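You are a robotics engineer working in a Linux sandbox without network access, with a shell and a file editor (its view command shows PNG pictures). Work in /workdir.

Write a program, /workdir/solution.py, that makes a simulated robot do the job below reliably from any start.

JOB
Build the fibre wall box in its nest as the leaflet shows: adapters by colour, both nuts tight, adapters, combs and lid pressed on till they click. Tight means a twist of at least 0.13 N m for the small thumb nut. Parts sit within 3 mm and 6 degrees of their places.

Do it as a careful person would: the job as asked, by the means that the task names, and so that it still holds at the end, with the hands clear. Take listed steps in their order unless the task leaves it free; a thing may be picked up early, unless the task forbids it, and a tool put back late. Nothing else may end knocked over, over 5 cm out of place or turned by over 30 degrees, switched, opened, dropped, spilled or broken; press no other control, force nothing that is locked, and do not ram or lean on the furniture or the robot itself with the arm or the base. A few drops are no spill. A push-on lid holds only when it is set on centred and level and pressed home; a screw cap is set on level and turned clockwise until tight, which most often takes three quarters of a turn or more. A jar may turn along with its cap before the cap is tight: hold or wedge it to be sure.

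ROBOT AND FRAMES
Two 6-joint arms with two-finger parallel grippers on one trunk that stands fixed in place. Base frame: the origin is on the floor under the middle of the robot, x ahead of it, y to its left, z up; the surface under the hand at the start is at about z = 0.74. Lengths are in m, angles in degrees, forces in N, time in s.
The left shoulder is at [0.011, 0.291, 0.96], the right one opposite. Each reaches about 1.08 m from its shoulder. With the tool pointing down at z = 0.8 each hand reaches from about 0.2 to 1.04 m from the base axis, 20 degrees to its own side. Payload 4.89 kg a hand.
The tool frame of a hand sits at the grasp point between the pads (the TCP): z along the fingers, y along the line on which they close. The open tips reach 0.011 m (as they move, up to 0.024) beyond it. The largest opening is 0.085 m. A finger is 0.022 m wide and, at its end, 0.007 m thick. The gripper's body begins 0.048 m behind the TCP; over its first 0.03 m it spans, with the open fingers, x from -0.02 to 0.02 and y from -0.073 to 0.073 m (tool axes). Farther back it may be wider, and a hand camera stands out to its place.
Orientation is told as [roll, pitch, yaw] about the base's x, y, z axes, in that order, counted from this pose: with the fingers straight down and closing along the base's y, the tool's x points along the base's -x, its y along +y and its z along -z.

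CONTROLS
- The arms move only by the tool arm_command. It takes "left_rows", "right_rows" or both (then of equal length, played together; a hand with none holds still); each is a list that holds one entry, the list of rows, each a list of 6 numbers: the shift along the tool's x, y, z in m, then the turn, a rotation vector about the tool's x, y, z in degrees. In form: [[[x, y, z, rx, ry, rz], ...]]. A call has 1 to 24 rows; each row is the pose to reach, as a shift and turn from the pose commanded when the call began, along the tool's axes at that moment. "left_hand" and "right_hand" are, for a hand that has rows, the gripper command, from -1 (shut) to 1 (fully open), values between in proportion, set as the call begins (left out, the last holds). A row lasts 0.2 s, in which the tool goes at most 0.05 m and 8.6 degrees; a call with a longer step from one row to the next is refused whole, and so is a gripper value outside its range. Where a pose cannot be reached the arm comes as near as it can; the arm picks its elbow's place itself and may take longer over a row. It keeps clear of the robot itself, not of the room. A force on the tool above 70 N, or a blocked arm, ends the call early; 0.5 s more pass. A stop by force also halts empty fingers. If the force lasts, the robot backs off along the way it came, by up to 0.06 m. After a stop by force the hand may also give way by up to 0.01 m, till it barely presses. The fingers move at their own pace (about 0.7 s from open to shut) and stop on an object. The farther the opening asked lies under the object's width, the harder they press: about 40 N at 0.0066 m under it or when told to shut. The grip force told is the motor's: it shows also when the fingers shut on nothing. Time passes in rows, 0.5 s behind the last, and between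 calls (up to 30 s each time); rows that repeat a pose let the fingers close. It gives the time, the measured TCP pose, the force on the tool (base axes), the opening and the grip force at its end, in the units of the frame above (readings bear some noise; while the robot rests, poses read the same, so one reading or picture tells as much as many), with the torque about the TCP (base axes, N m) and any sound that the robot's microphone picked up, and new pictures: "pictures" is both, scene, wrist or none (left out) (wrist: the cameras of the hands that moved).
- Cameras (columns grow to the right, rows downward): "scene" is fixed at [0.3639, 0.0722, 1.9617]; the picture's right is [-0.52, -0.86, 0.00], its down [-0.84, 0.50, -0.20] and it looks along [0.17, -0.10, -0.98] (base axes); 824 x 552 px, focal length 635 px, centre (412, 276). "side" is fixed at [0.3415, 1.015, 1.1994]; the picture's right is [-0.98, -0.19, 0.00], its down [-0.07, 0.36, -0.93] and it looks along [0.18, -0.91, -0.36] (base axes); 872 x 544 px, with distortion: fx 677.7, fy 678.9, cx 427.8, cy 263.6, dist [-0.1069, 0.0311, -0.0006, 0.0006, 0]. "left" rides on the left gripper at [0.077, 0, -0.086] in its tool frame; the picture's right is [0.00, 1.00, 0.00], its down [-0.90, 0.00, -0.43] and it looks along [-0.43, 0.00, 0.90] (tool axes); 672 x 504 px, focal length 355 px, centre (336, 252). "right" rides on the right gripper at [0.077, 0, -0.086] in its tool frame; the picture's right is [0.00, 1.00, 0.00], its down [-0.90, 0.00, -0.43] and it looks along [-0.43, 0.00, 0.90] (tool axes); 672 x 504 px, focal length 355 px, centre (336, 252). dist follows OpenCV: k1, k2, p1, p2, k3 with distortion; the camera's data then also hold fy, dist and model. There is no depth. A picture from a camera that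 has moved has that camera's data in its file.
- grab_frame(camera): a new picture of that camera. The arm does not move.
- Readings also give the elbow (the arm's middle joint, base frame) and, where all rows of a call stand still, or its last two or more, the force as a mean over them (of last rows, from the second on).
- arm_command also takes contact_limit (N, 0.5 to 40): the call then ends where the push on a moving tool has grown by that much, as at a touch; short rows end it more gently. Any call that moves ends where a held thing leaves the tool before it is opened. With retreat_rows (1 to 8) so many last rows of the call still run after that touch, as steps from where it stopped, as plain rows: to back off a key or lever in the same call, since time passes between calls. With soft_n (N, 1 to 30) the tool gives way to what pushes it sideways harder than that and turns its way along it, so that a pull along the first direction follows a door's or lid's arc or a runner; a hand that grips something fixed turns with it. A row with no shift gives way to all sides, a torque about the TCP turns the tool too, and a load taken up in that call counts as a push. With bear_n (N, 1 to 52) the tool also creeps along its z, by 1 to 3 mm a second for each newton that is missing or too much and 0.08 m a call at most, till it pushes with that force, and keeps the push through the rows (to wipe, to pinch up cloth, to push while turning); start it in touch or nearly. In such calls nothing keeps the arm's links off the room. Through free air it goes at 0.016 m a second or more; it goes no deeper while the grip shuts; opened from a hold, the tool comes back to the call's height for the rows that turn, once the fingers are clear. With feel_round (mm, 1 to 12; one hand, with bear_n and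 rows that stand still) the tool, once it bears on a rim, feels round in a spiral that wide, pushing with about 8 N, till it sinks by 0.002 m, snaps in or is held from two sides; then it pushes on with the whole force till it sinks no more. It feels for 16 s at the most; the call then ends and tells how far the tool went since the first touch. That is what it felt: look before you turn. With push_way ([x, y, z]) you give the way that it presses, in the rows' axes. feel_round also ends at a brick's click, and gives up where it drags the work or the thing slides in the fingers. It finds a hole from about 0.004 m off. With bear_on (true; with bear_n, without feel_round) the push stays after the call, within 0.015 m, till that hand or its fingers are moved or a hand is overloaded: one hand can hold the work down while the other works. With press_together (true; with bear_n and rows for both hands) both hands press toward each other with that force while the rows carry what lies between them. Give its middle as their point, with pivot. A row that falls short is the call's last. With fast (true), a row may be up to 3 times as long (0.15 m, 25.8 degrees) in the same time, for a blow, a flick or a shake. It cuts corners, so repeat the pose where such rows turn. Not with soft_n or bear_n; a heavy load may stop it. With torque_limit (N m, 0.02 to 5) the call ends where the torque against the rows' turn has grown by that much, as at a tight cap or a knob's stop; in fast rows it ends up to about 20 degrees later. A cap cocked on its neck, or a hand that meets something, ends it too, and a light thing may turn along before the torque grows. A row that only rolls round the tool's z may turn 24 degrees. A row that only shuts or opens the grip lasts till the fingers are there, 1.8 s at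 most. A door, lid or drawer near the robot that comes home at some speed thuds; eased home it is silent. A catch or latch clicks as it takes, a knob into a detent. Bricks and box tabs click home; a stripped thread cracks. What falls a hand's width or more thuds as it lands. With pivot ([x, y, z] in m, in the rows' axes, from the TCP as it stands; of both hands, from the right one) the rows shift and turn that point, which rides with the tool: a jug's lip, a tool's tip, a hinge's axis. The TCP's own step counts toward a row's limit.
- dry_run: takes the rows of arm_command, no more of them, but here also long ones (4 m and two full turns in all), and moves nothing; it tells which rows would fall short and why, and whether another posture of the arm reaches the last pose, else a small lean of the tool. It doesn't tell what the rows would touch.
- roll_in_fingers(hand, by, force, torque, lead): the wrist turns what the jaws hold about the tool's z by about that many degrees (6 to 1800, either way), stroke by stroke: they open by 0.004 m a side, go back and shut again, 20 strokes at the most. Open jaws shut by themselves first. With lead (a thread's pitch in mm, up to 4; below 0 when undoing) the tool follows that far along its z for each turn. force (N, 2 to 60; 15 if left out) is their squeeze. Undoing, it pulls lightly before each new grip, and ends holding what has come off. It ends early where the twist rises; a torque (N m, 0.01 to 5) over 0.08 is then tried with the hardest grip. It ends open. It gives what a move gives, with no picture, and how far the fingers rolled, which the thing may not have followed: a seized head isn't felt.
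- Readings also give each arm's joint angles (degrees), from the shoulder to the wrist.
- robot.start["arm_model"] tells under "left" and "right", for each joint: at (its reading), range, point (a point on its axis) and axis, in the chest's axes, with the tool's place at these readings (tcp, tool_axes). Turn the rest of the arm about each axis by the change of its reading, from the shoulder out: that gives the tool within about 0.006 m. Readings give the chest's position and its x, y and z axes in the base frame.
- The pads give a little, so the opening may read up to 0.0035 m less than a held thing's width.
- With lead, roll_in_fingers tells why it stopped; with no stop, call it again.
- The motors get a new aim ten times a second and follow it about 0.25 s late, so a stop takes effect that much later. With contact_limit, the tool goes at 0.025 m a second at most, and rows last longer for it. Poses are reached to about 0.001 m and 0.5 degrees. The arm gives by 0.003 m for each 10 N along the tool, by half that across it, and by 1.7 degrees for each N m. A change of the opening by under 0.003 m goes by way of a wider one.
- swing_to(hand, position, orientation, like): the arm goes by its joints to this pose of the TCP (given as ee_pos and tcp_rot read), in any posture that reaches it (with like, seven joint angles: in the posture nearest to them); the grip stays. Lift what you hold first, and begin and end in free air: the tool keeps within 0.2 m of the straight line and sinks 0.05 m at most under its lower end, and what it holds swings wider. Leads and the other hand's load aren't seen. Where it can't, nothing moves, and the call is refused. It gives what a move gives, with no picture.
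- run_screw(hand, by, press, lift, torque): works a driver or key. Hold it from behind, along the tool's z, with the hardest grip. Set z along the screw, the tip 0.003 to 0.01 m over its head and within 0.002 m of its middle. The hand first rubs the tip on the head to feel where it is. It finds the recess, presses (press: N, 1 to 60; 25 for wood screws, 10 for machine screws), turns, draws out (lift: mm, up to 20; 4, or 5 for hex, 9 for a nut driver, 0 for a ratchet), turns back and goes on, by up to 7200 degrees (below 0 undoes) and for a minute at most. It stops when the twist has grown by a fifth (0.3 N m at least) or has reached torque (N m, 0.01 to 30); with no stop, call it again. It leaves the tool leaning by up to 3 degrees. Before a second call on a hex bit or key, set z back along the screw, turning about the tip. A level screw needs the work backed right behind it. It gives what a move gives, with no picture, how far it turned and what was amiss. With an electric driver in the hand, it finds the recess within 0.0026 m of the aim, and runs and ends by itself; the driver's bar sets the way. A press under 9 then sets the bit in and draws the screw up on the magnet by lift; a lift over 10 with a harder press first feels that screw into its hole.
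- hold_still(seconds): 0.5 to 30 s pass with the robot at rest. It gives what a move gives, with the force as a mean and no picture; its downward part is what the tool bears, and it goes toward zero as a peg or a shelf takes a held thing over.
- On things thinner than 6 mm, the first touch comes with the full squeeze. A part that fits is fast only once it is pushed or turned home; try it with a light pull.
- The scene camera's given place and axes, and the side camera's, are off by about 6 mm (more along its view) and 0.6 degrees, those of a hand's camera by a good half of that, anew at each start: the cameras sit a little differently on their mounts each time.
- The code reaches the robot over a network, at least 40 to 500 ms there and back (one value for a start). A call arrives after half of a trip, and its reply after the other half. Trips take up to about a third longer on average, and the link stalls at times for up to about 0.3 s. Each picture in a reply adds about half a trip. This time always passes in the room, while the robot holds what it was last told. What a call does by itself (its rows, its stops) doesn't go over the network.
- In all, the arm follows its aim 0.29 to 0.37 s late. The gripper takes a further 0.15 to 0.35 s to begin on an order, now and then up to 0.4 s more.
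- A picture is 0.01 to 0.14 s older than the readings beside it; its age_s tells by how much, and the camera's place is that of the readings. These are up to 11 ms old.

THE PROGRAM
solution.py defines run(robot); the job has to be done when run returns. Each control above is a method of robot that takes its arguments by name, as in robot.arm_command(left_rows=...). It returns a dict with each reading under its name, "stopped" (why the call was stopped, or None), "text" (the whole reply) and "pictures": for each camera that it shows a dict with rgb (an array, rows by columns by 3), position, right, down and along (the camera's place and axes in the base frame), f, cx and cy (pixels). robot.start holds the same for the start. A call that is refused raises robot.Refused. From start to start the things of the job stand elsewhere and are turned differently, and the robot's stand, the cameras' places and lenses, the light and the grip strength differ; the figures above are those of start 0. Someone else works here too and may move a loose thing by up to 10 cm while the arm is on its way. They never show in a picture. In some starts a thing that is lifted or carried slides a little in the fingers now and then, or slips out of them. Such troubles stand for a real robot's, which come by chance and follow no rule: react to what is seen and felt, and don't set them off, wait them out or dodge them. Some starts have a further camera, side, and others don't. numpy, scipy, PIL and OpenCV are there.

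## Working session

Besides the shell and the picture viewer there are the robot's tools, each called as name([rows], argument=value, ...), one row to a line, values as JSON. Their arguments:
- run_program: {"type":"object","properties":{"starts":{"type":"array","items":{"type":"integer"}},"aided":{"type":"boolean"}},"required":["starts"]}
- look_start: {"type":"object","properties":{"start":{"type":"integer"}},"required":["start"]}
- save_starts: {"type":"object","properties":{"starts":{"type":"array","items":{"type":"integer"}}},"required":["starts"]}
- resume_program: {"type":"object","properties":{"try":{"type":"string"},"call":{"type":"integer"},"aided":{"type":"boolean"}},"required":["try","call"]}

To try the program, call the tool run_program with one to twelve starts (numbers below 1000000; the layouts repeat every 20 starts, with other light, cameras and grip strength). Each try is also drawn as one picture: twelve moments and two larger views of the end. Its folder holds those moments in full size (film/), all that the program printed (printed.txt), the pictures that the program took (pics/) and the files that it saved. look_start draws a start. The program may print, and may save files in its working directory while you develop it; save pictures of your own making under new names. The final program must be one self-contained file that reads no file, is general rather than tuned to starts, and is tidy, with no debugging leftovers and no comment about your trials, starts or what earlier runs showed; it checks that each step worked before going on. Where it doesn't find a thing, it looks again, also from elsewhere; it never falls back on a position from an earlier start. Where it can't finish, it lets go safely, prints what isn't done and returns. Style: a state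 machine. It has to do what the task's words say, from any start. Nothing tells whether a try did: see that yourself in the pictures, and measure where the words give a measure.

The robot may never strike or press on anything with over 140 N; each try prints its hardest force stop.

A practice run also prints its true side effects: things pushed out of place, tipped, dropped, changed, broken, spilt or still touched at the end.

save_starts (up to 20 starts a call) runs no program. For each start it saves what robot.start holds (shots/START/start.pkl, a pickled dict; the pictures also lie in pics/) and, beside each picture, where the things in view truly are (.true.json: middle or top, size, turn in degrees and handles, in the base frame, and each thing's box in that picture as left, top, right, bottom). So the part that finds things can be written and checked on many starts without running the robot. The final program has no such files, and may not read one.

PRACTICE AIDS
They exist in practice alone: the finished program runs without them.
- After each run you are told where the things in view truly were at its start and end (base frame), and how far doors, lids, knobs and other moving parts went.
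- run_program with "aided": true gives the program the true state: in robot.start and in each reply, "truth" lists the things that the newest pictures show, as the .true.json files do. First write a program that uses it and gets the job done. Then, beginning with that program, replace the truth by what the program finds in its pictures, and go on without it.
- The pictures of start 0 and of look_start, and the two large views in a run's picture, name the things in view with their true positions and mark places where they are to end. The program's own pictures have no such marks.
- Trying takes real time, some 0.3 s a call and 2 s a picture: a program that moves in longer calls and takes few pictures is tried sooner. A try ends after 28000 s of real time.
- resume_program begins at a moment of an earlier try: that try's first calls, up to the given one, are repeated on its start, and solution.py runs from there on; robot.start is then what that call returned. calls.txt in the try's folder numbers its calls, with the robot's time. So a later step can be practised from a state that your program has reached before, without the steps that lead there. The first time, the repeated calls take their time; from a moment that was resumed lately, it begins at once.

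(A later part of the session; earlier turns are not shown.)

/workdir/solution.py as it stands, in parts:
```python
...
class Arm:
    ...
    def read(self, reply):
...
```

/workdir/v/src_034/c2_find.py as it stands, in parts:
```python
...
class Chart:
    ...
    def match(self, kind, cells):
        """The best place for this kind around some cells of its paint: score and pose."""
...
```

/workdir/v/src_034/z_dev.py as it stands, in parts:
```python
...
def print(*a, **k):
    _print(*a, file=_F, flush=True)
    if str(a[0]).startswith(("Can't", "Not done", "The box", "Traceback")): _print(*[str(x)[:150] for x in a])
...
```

View /workdir/v/a.png

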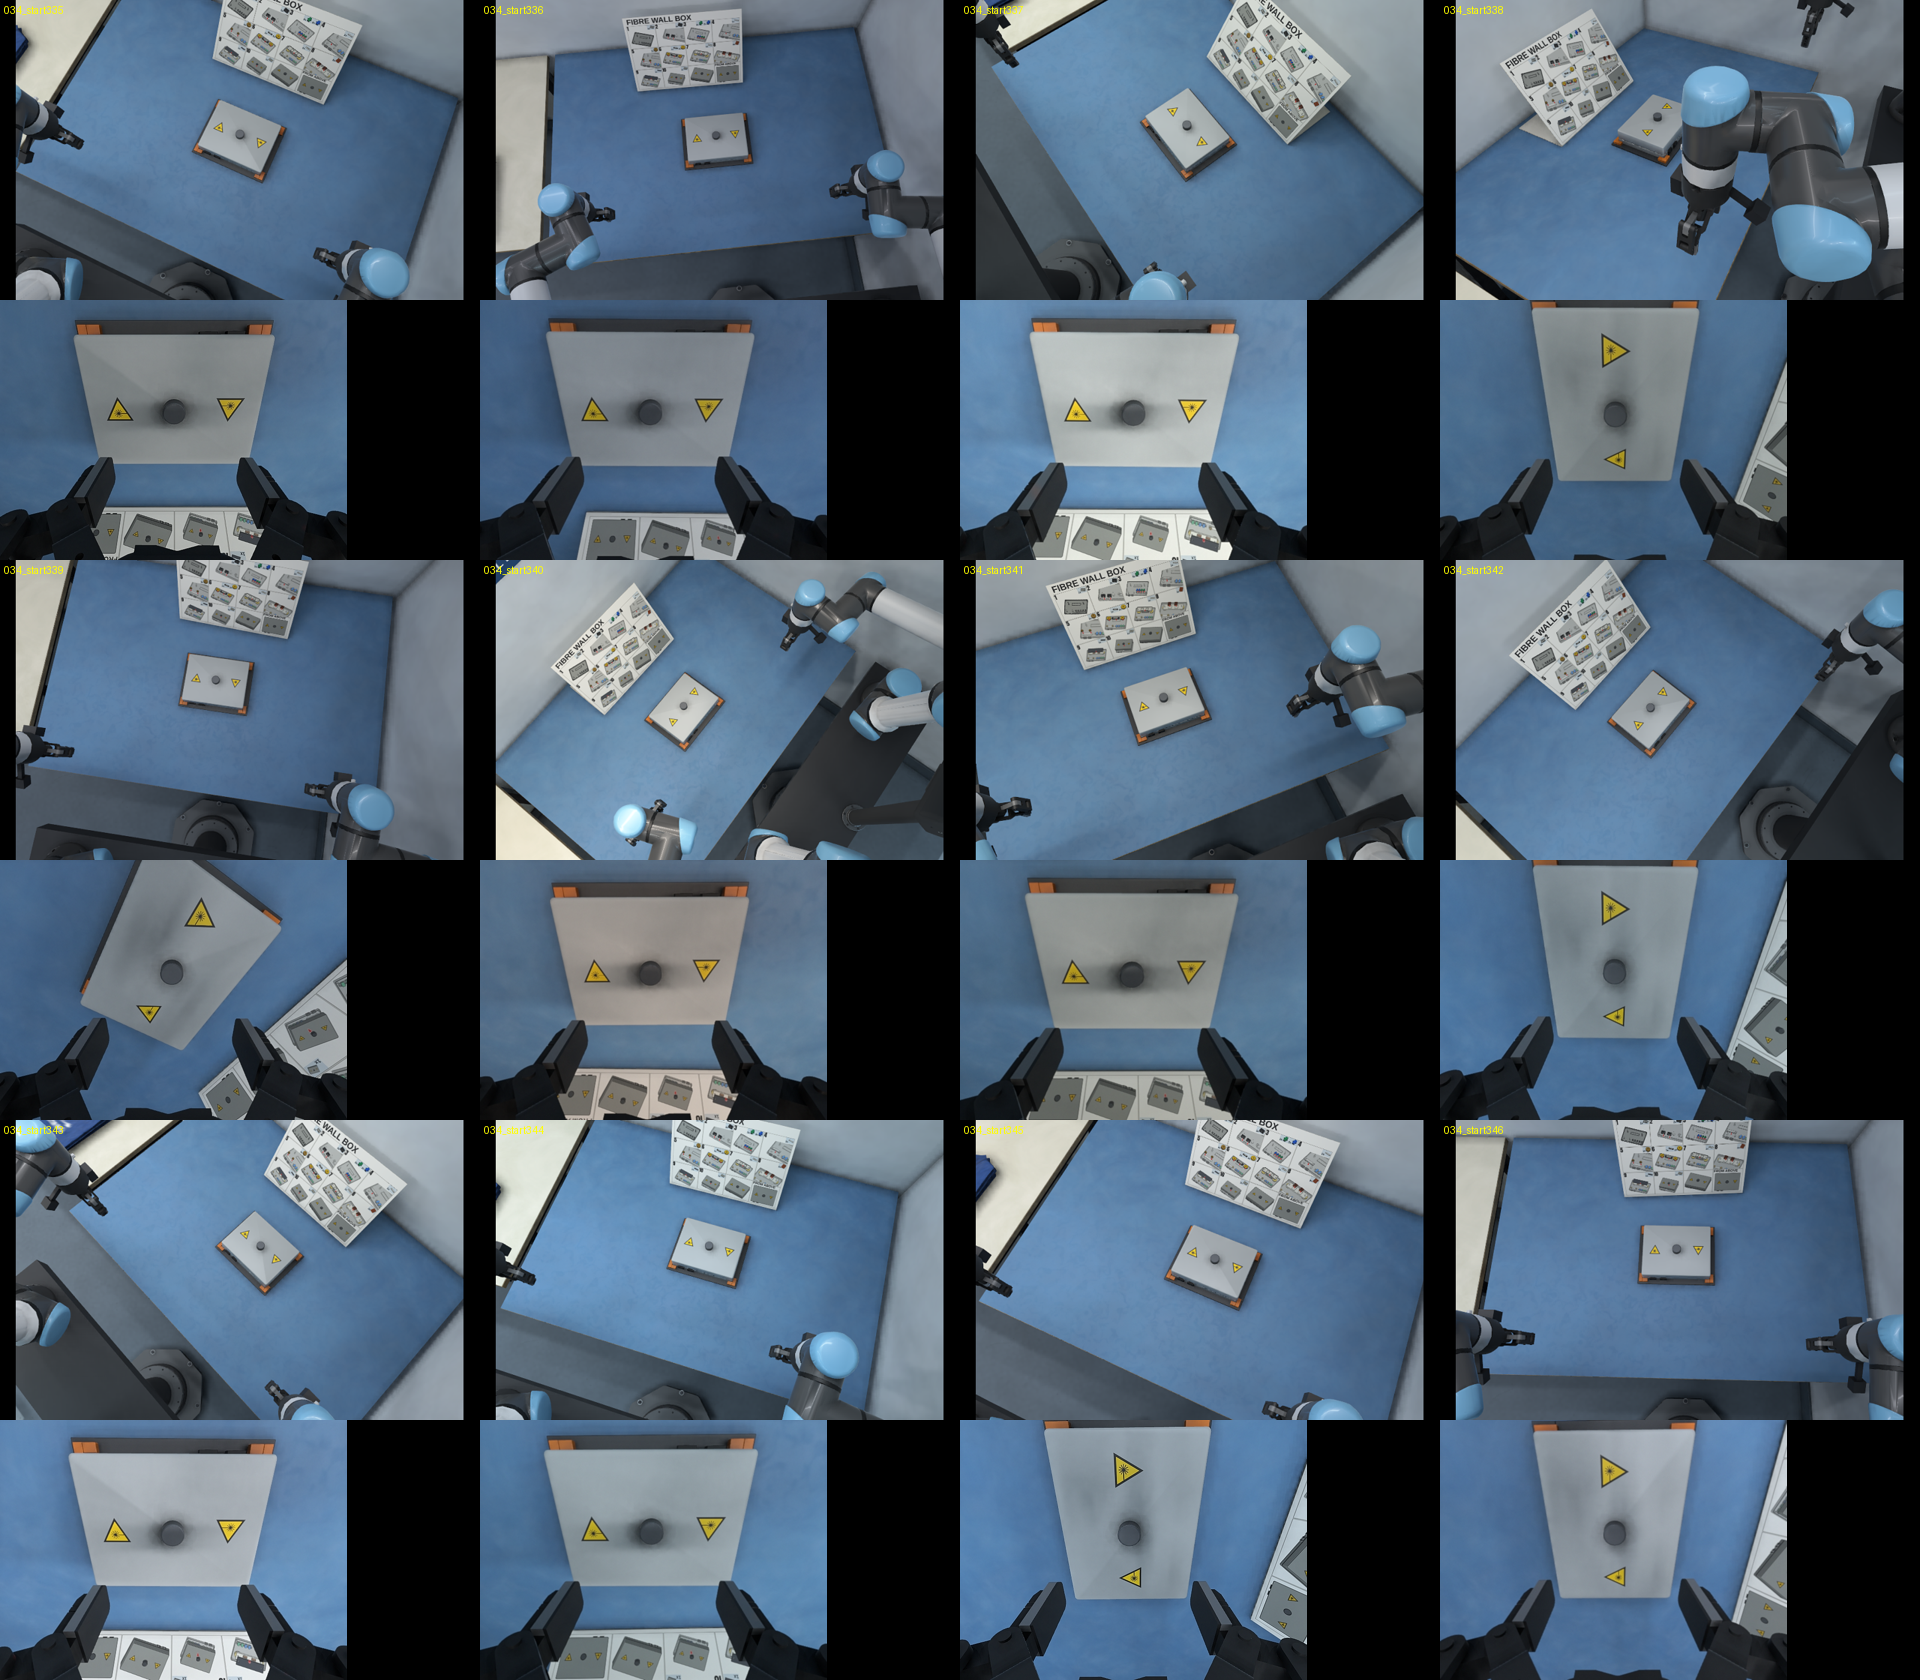

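```bash
cd /workdir && cat > inner.py <<'E'
import sys,glob,os,re
from PIL import Image,ImageDraw
import numpy as np, cv2
D=sorted(glob.glob(f'runs/{sys.argv[1]}_*')); W=Image.new('RGB',(4*480,((len(D)+3)//4)*360))
for i,d in enumerate(D):
    F=sorted(glob.glob(d+'/pics/*.png'),key=lambda f:int(re.match(r'\d+',os.path.basename(f)).group()))
    best=None
    for f in F[-24:]:
        a=cv2.cvtColor(cv2.imread(f),cv2.COLOR_BGR2HSV); g=((a[...,0]>55)&(a[...,0]<85)&(a[...,1]>110)&(a[...,2]>50)).sum()
        b=((a[...,0]>106)&(a[...,0]<125)&(a[...,1]>170)).sum()
        if g>500 and b>500: best=f
    if best:
        h=Image.open(best).convert('RGB'); h.thumbnail((480,360)); W.paste(h,(i%4*480,i//4*360))
    ImageDraw.Draw(W).text((i%4*480+4,i//4*360+4),os.path.basename(d)+' '+os.path.basename(best or '-')+' of '+os.path.basename(F[-1]),fill='yellow')
W.save('v/b.png')
E
python3 inner.py 034; head -5 runs/034_start345/calls.txt | cut -c1-220; grep -c -i "click" runs/034_*/calls.txt
```

```text
1 2.5 s arm_command
2 3.8 s arm_command
3 6.2 s arm_command
4 7.6 s arm_command
5 10.5 s arm_command
runs/034_start335/calls.txt:0
runs/034_start336/calls.txt:0
runs/034_start337/calls.txt:0
runs/034_start338/calls.txt:0
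runs/034_start339/calls.txt:0
runs/034_start340/calls.txt:0
runs/034_start341/calls.txt:0
runs/034_start342/calls.txt:0
runs/034_start343/calls.txt:0
runs/034_start344/calls.txt:0
runs/034_start345/calls.txt:0
runs/034_start346/calls.txt:0
```

View /workdir/v/b.png

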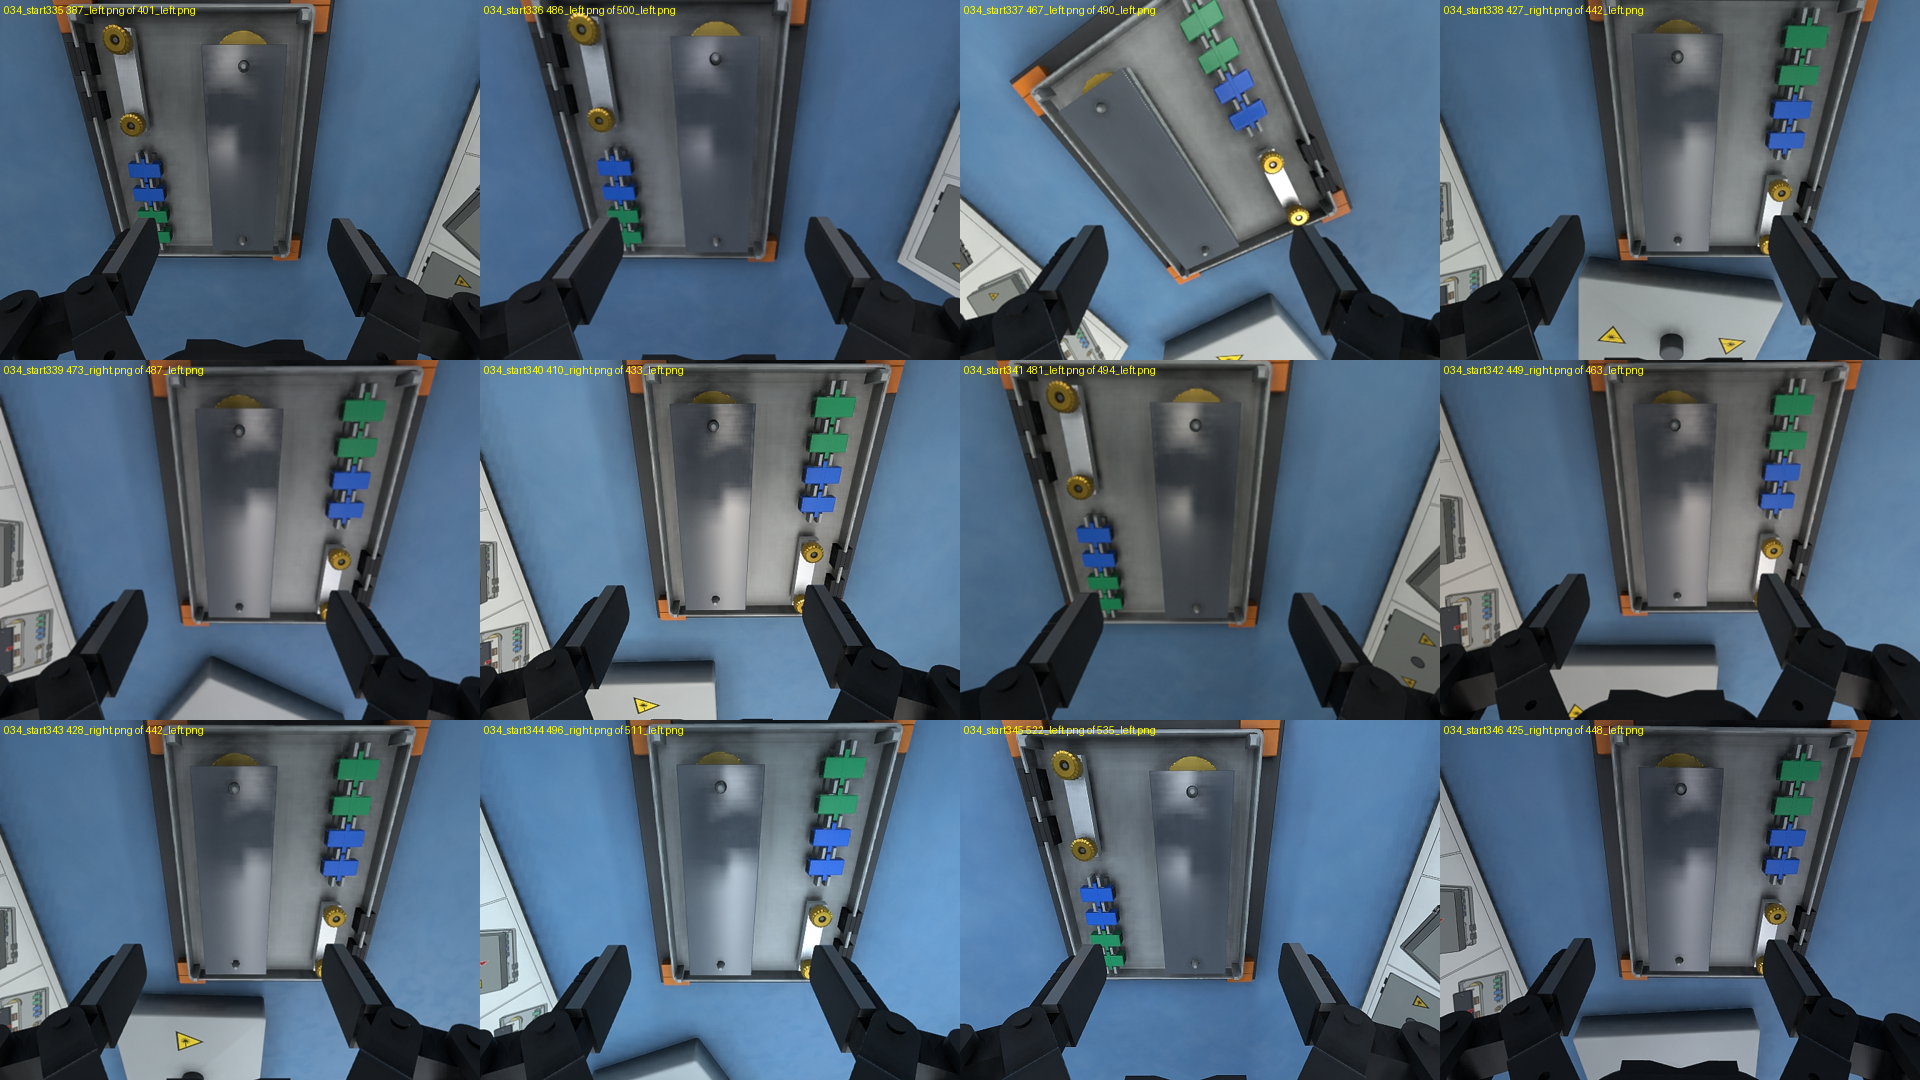

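```bash
cd /workdir && sed -n 1,40p solution.py; echo ...; grep -n -i -E "open\(|pickle|imwrite|imread|truth|aided|debug|todo|trial|start [0-9]|earlier|sleep|\.save|json" solution.py; echo "--- comments:"; grep -n "#" solution.py | cut -c1-150; echo "--- prints:"; grep -n "print(" solution.py
python3 - <<'E'
import ast,re
src=open('/workdir/solution.py').read(); t=ast.parse(src)
names=[]
for n in ast.walk(t):
    if isinstance(n,(ast.FunctionDef,ast.ClassDef)): names.append(n.name)
for n in t.body:
    if isinstance(n,ast.Assign):
        for x in n.targets: names+=[y.id for y in ast.walk(x) if isinstance(y,ast.Name)]
    if isinstance(n,(ast.Import,ast.ImportFrom)): names+=[(a.asname or a.name) for a in n.names]
print('used once:',[n for n in set(names) if len(re.findall(r'\b'+re.escape(n)+r'\b',src))<2])
E
```

```text
"""Builds the fibre wall box in its nest, part by part in the leaflet's order.

The hand cameras survey the bench and are calibrated on the box, whose shape is known like those of
the parts. The state machine Job then takes each part through

    APPROACH -> GRASP -> CARRY -> INSERT -> (SCREW) -> RELEASE -> (PRESS) -> CHECK.

A part that can't be fitted as it is held goes to SET_ASIDE and is taken anew. One that is missing
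is looked for in SEARCH. A failed check leads to RECOVER. If a part slipped out over the box, INSPECT
looks into its guides, and RESUME goes on with it from there. LEAVE ends with the hands clear.

Lengths are in mm and angles in degrees; Arm and View convert from the robot's metres.
"""

from dataclasses import dataclass
from enum import Enum, auto
from functools import cache
from heapq import merge
from itertools import product
from operator import itemgetter

import cv2
import numpy as np
from scipy import ndimage
from scipy.spatial.transform import Rotation


# ---------------------------------------------------------------- geometry

def turn(degrees):
    """Rotation matrix of a rotation vector given in degrees."""
    return Rotation.from_rotvec(np.asarray(degrees, float), degrees=True).as_matrix()


def wrap(angle, period=360.0):
    return (angle + period / 2) % period - period / 2


def grown(mask, radius):
    disc = cv2.getStructuringElement(cv2.MORPH_ELLIPSE, (2 * radius + 1,) * 2)
...
--- comments:
28:# ---------------------------------------------------------------- geometry
197:# ---------------------------------------------------------------- the hand and its pictures
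331:# ---------------------------------------------------------------- the box and its parts
493:# ---------------------------------------------------------------- seeing
687:# ---------------------------------------------------------------- finding the parts
850:# ---------------------------------------------------------------- the arms
1044:# ---------------------------------------------------------------- what stands where
1154:# ---------------------------------------------------------------- planning
1375:# ---------------------------------------------------------------- finding a part that fell
1535:# ---------------------------------------------------------------- the job
1604:    # ---- moving and looking
1724:    # ---- states
--- prints:
1597:                print(f"Setback in {state.name}: {why}")
1600:                print(f"Can't go on: {why}")
1602:        print("Not done: " + ", ".join(s.name for s in self.to_do) if self.to_do else "The box is built.")
1880:                print(f"{self.step.name}: tightened to {twist} N m after {turns:.1f} turns")
used once: ['__matmul__', 'screw', 'press', 'set_aside', 'inspect', 'insert', 'approach', 'recover', '__call__', 'resume', 'release', 'search', 'carry']
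```

```bash
cd /workdir; cmp solution.py v/sol_034.py
```

```text
(no output)
```

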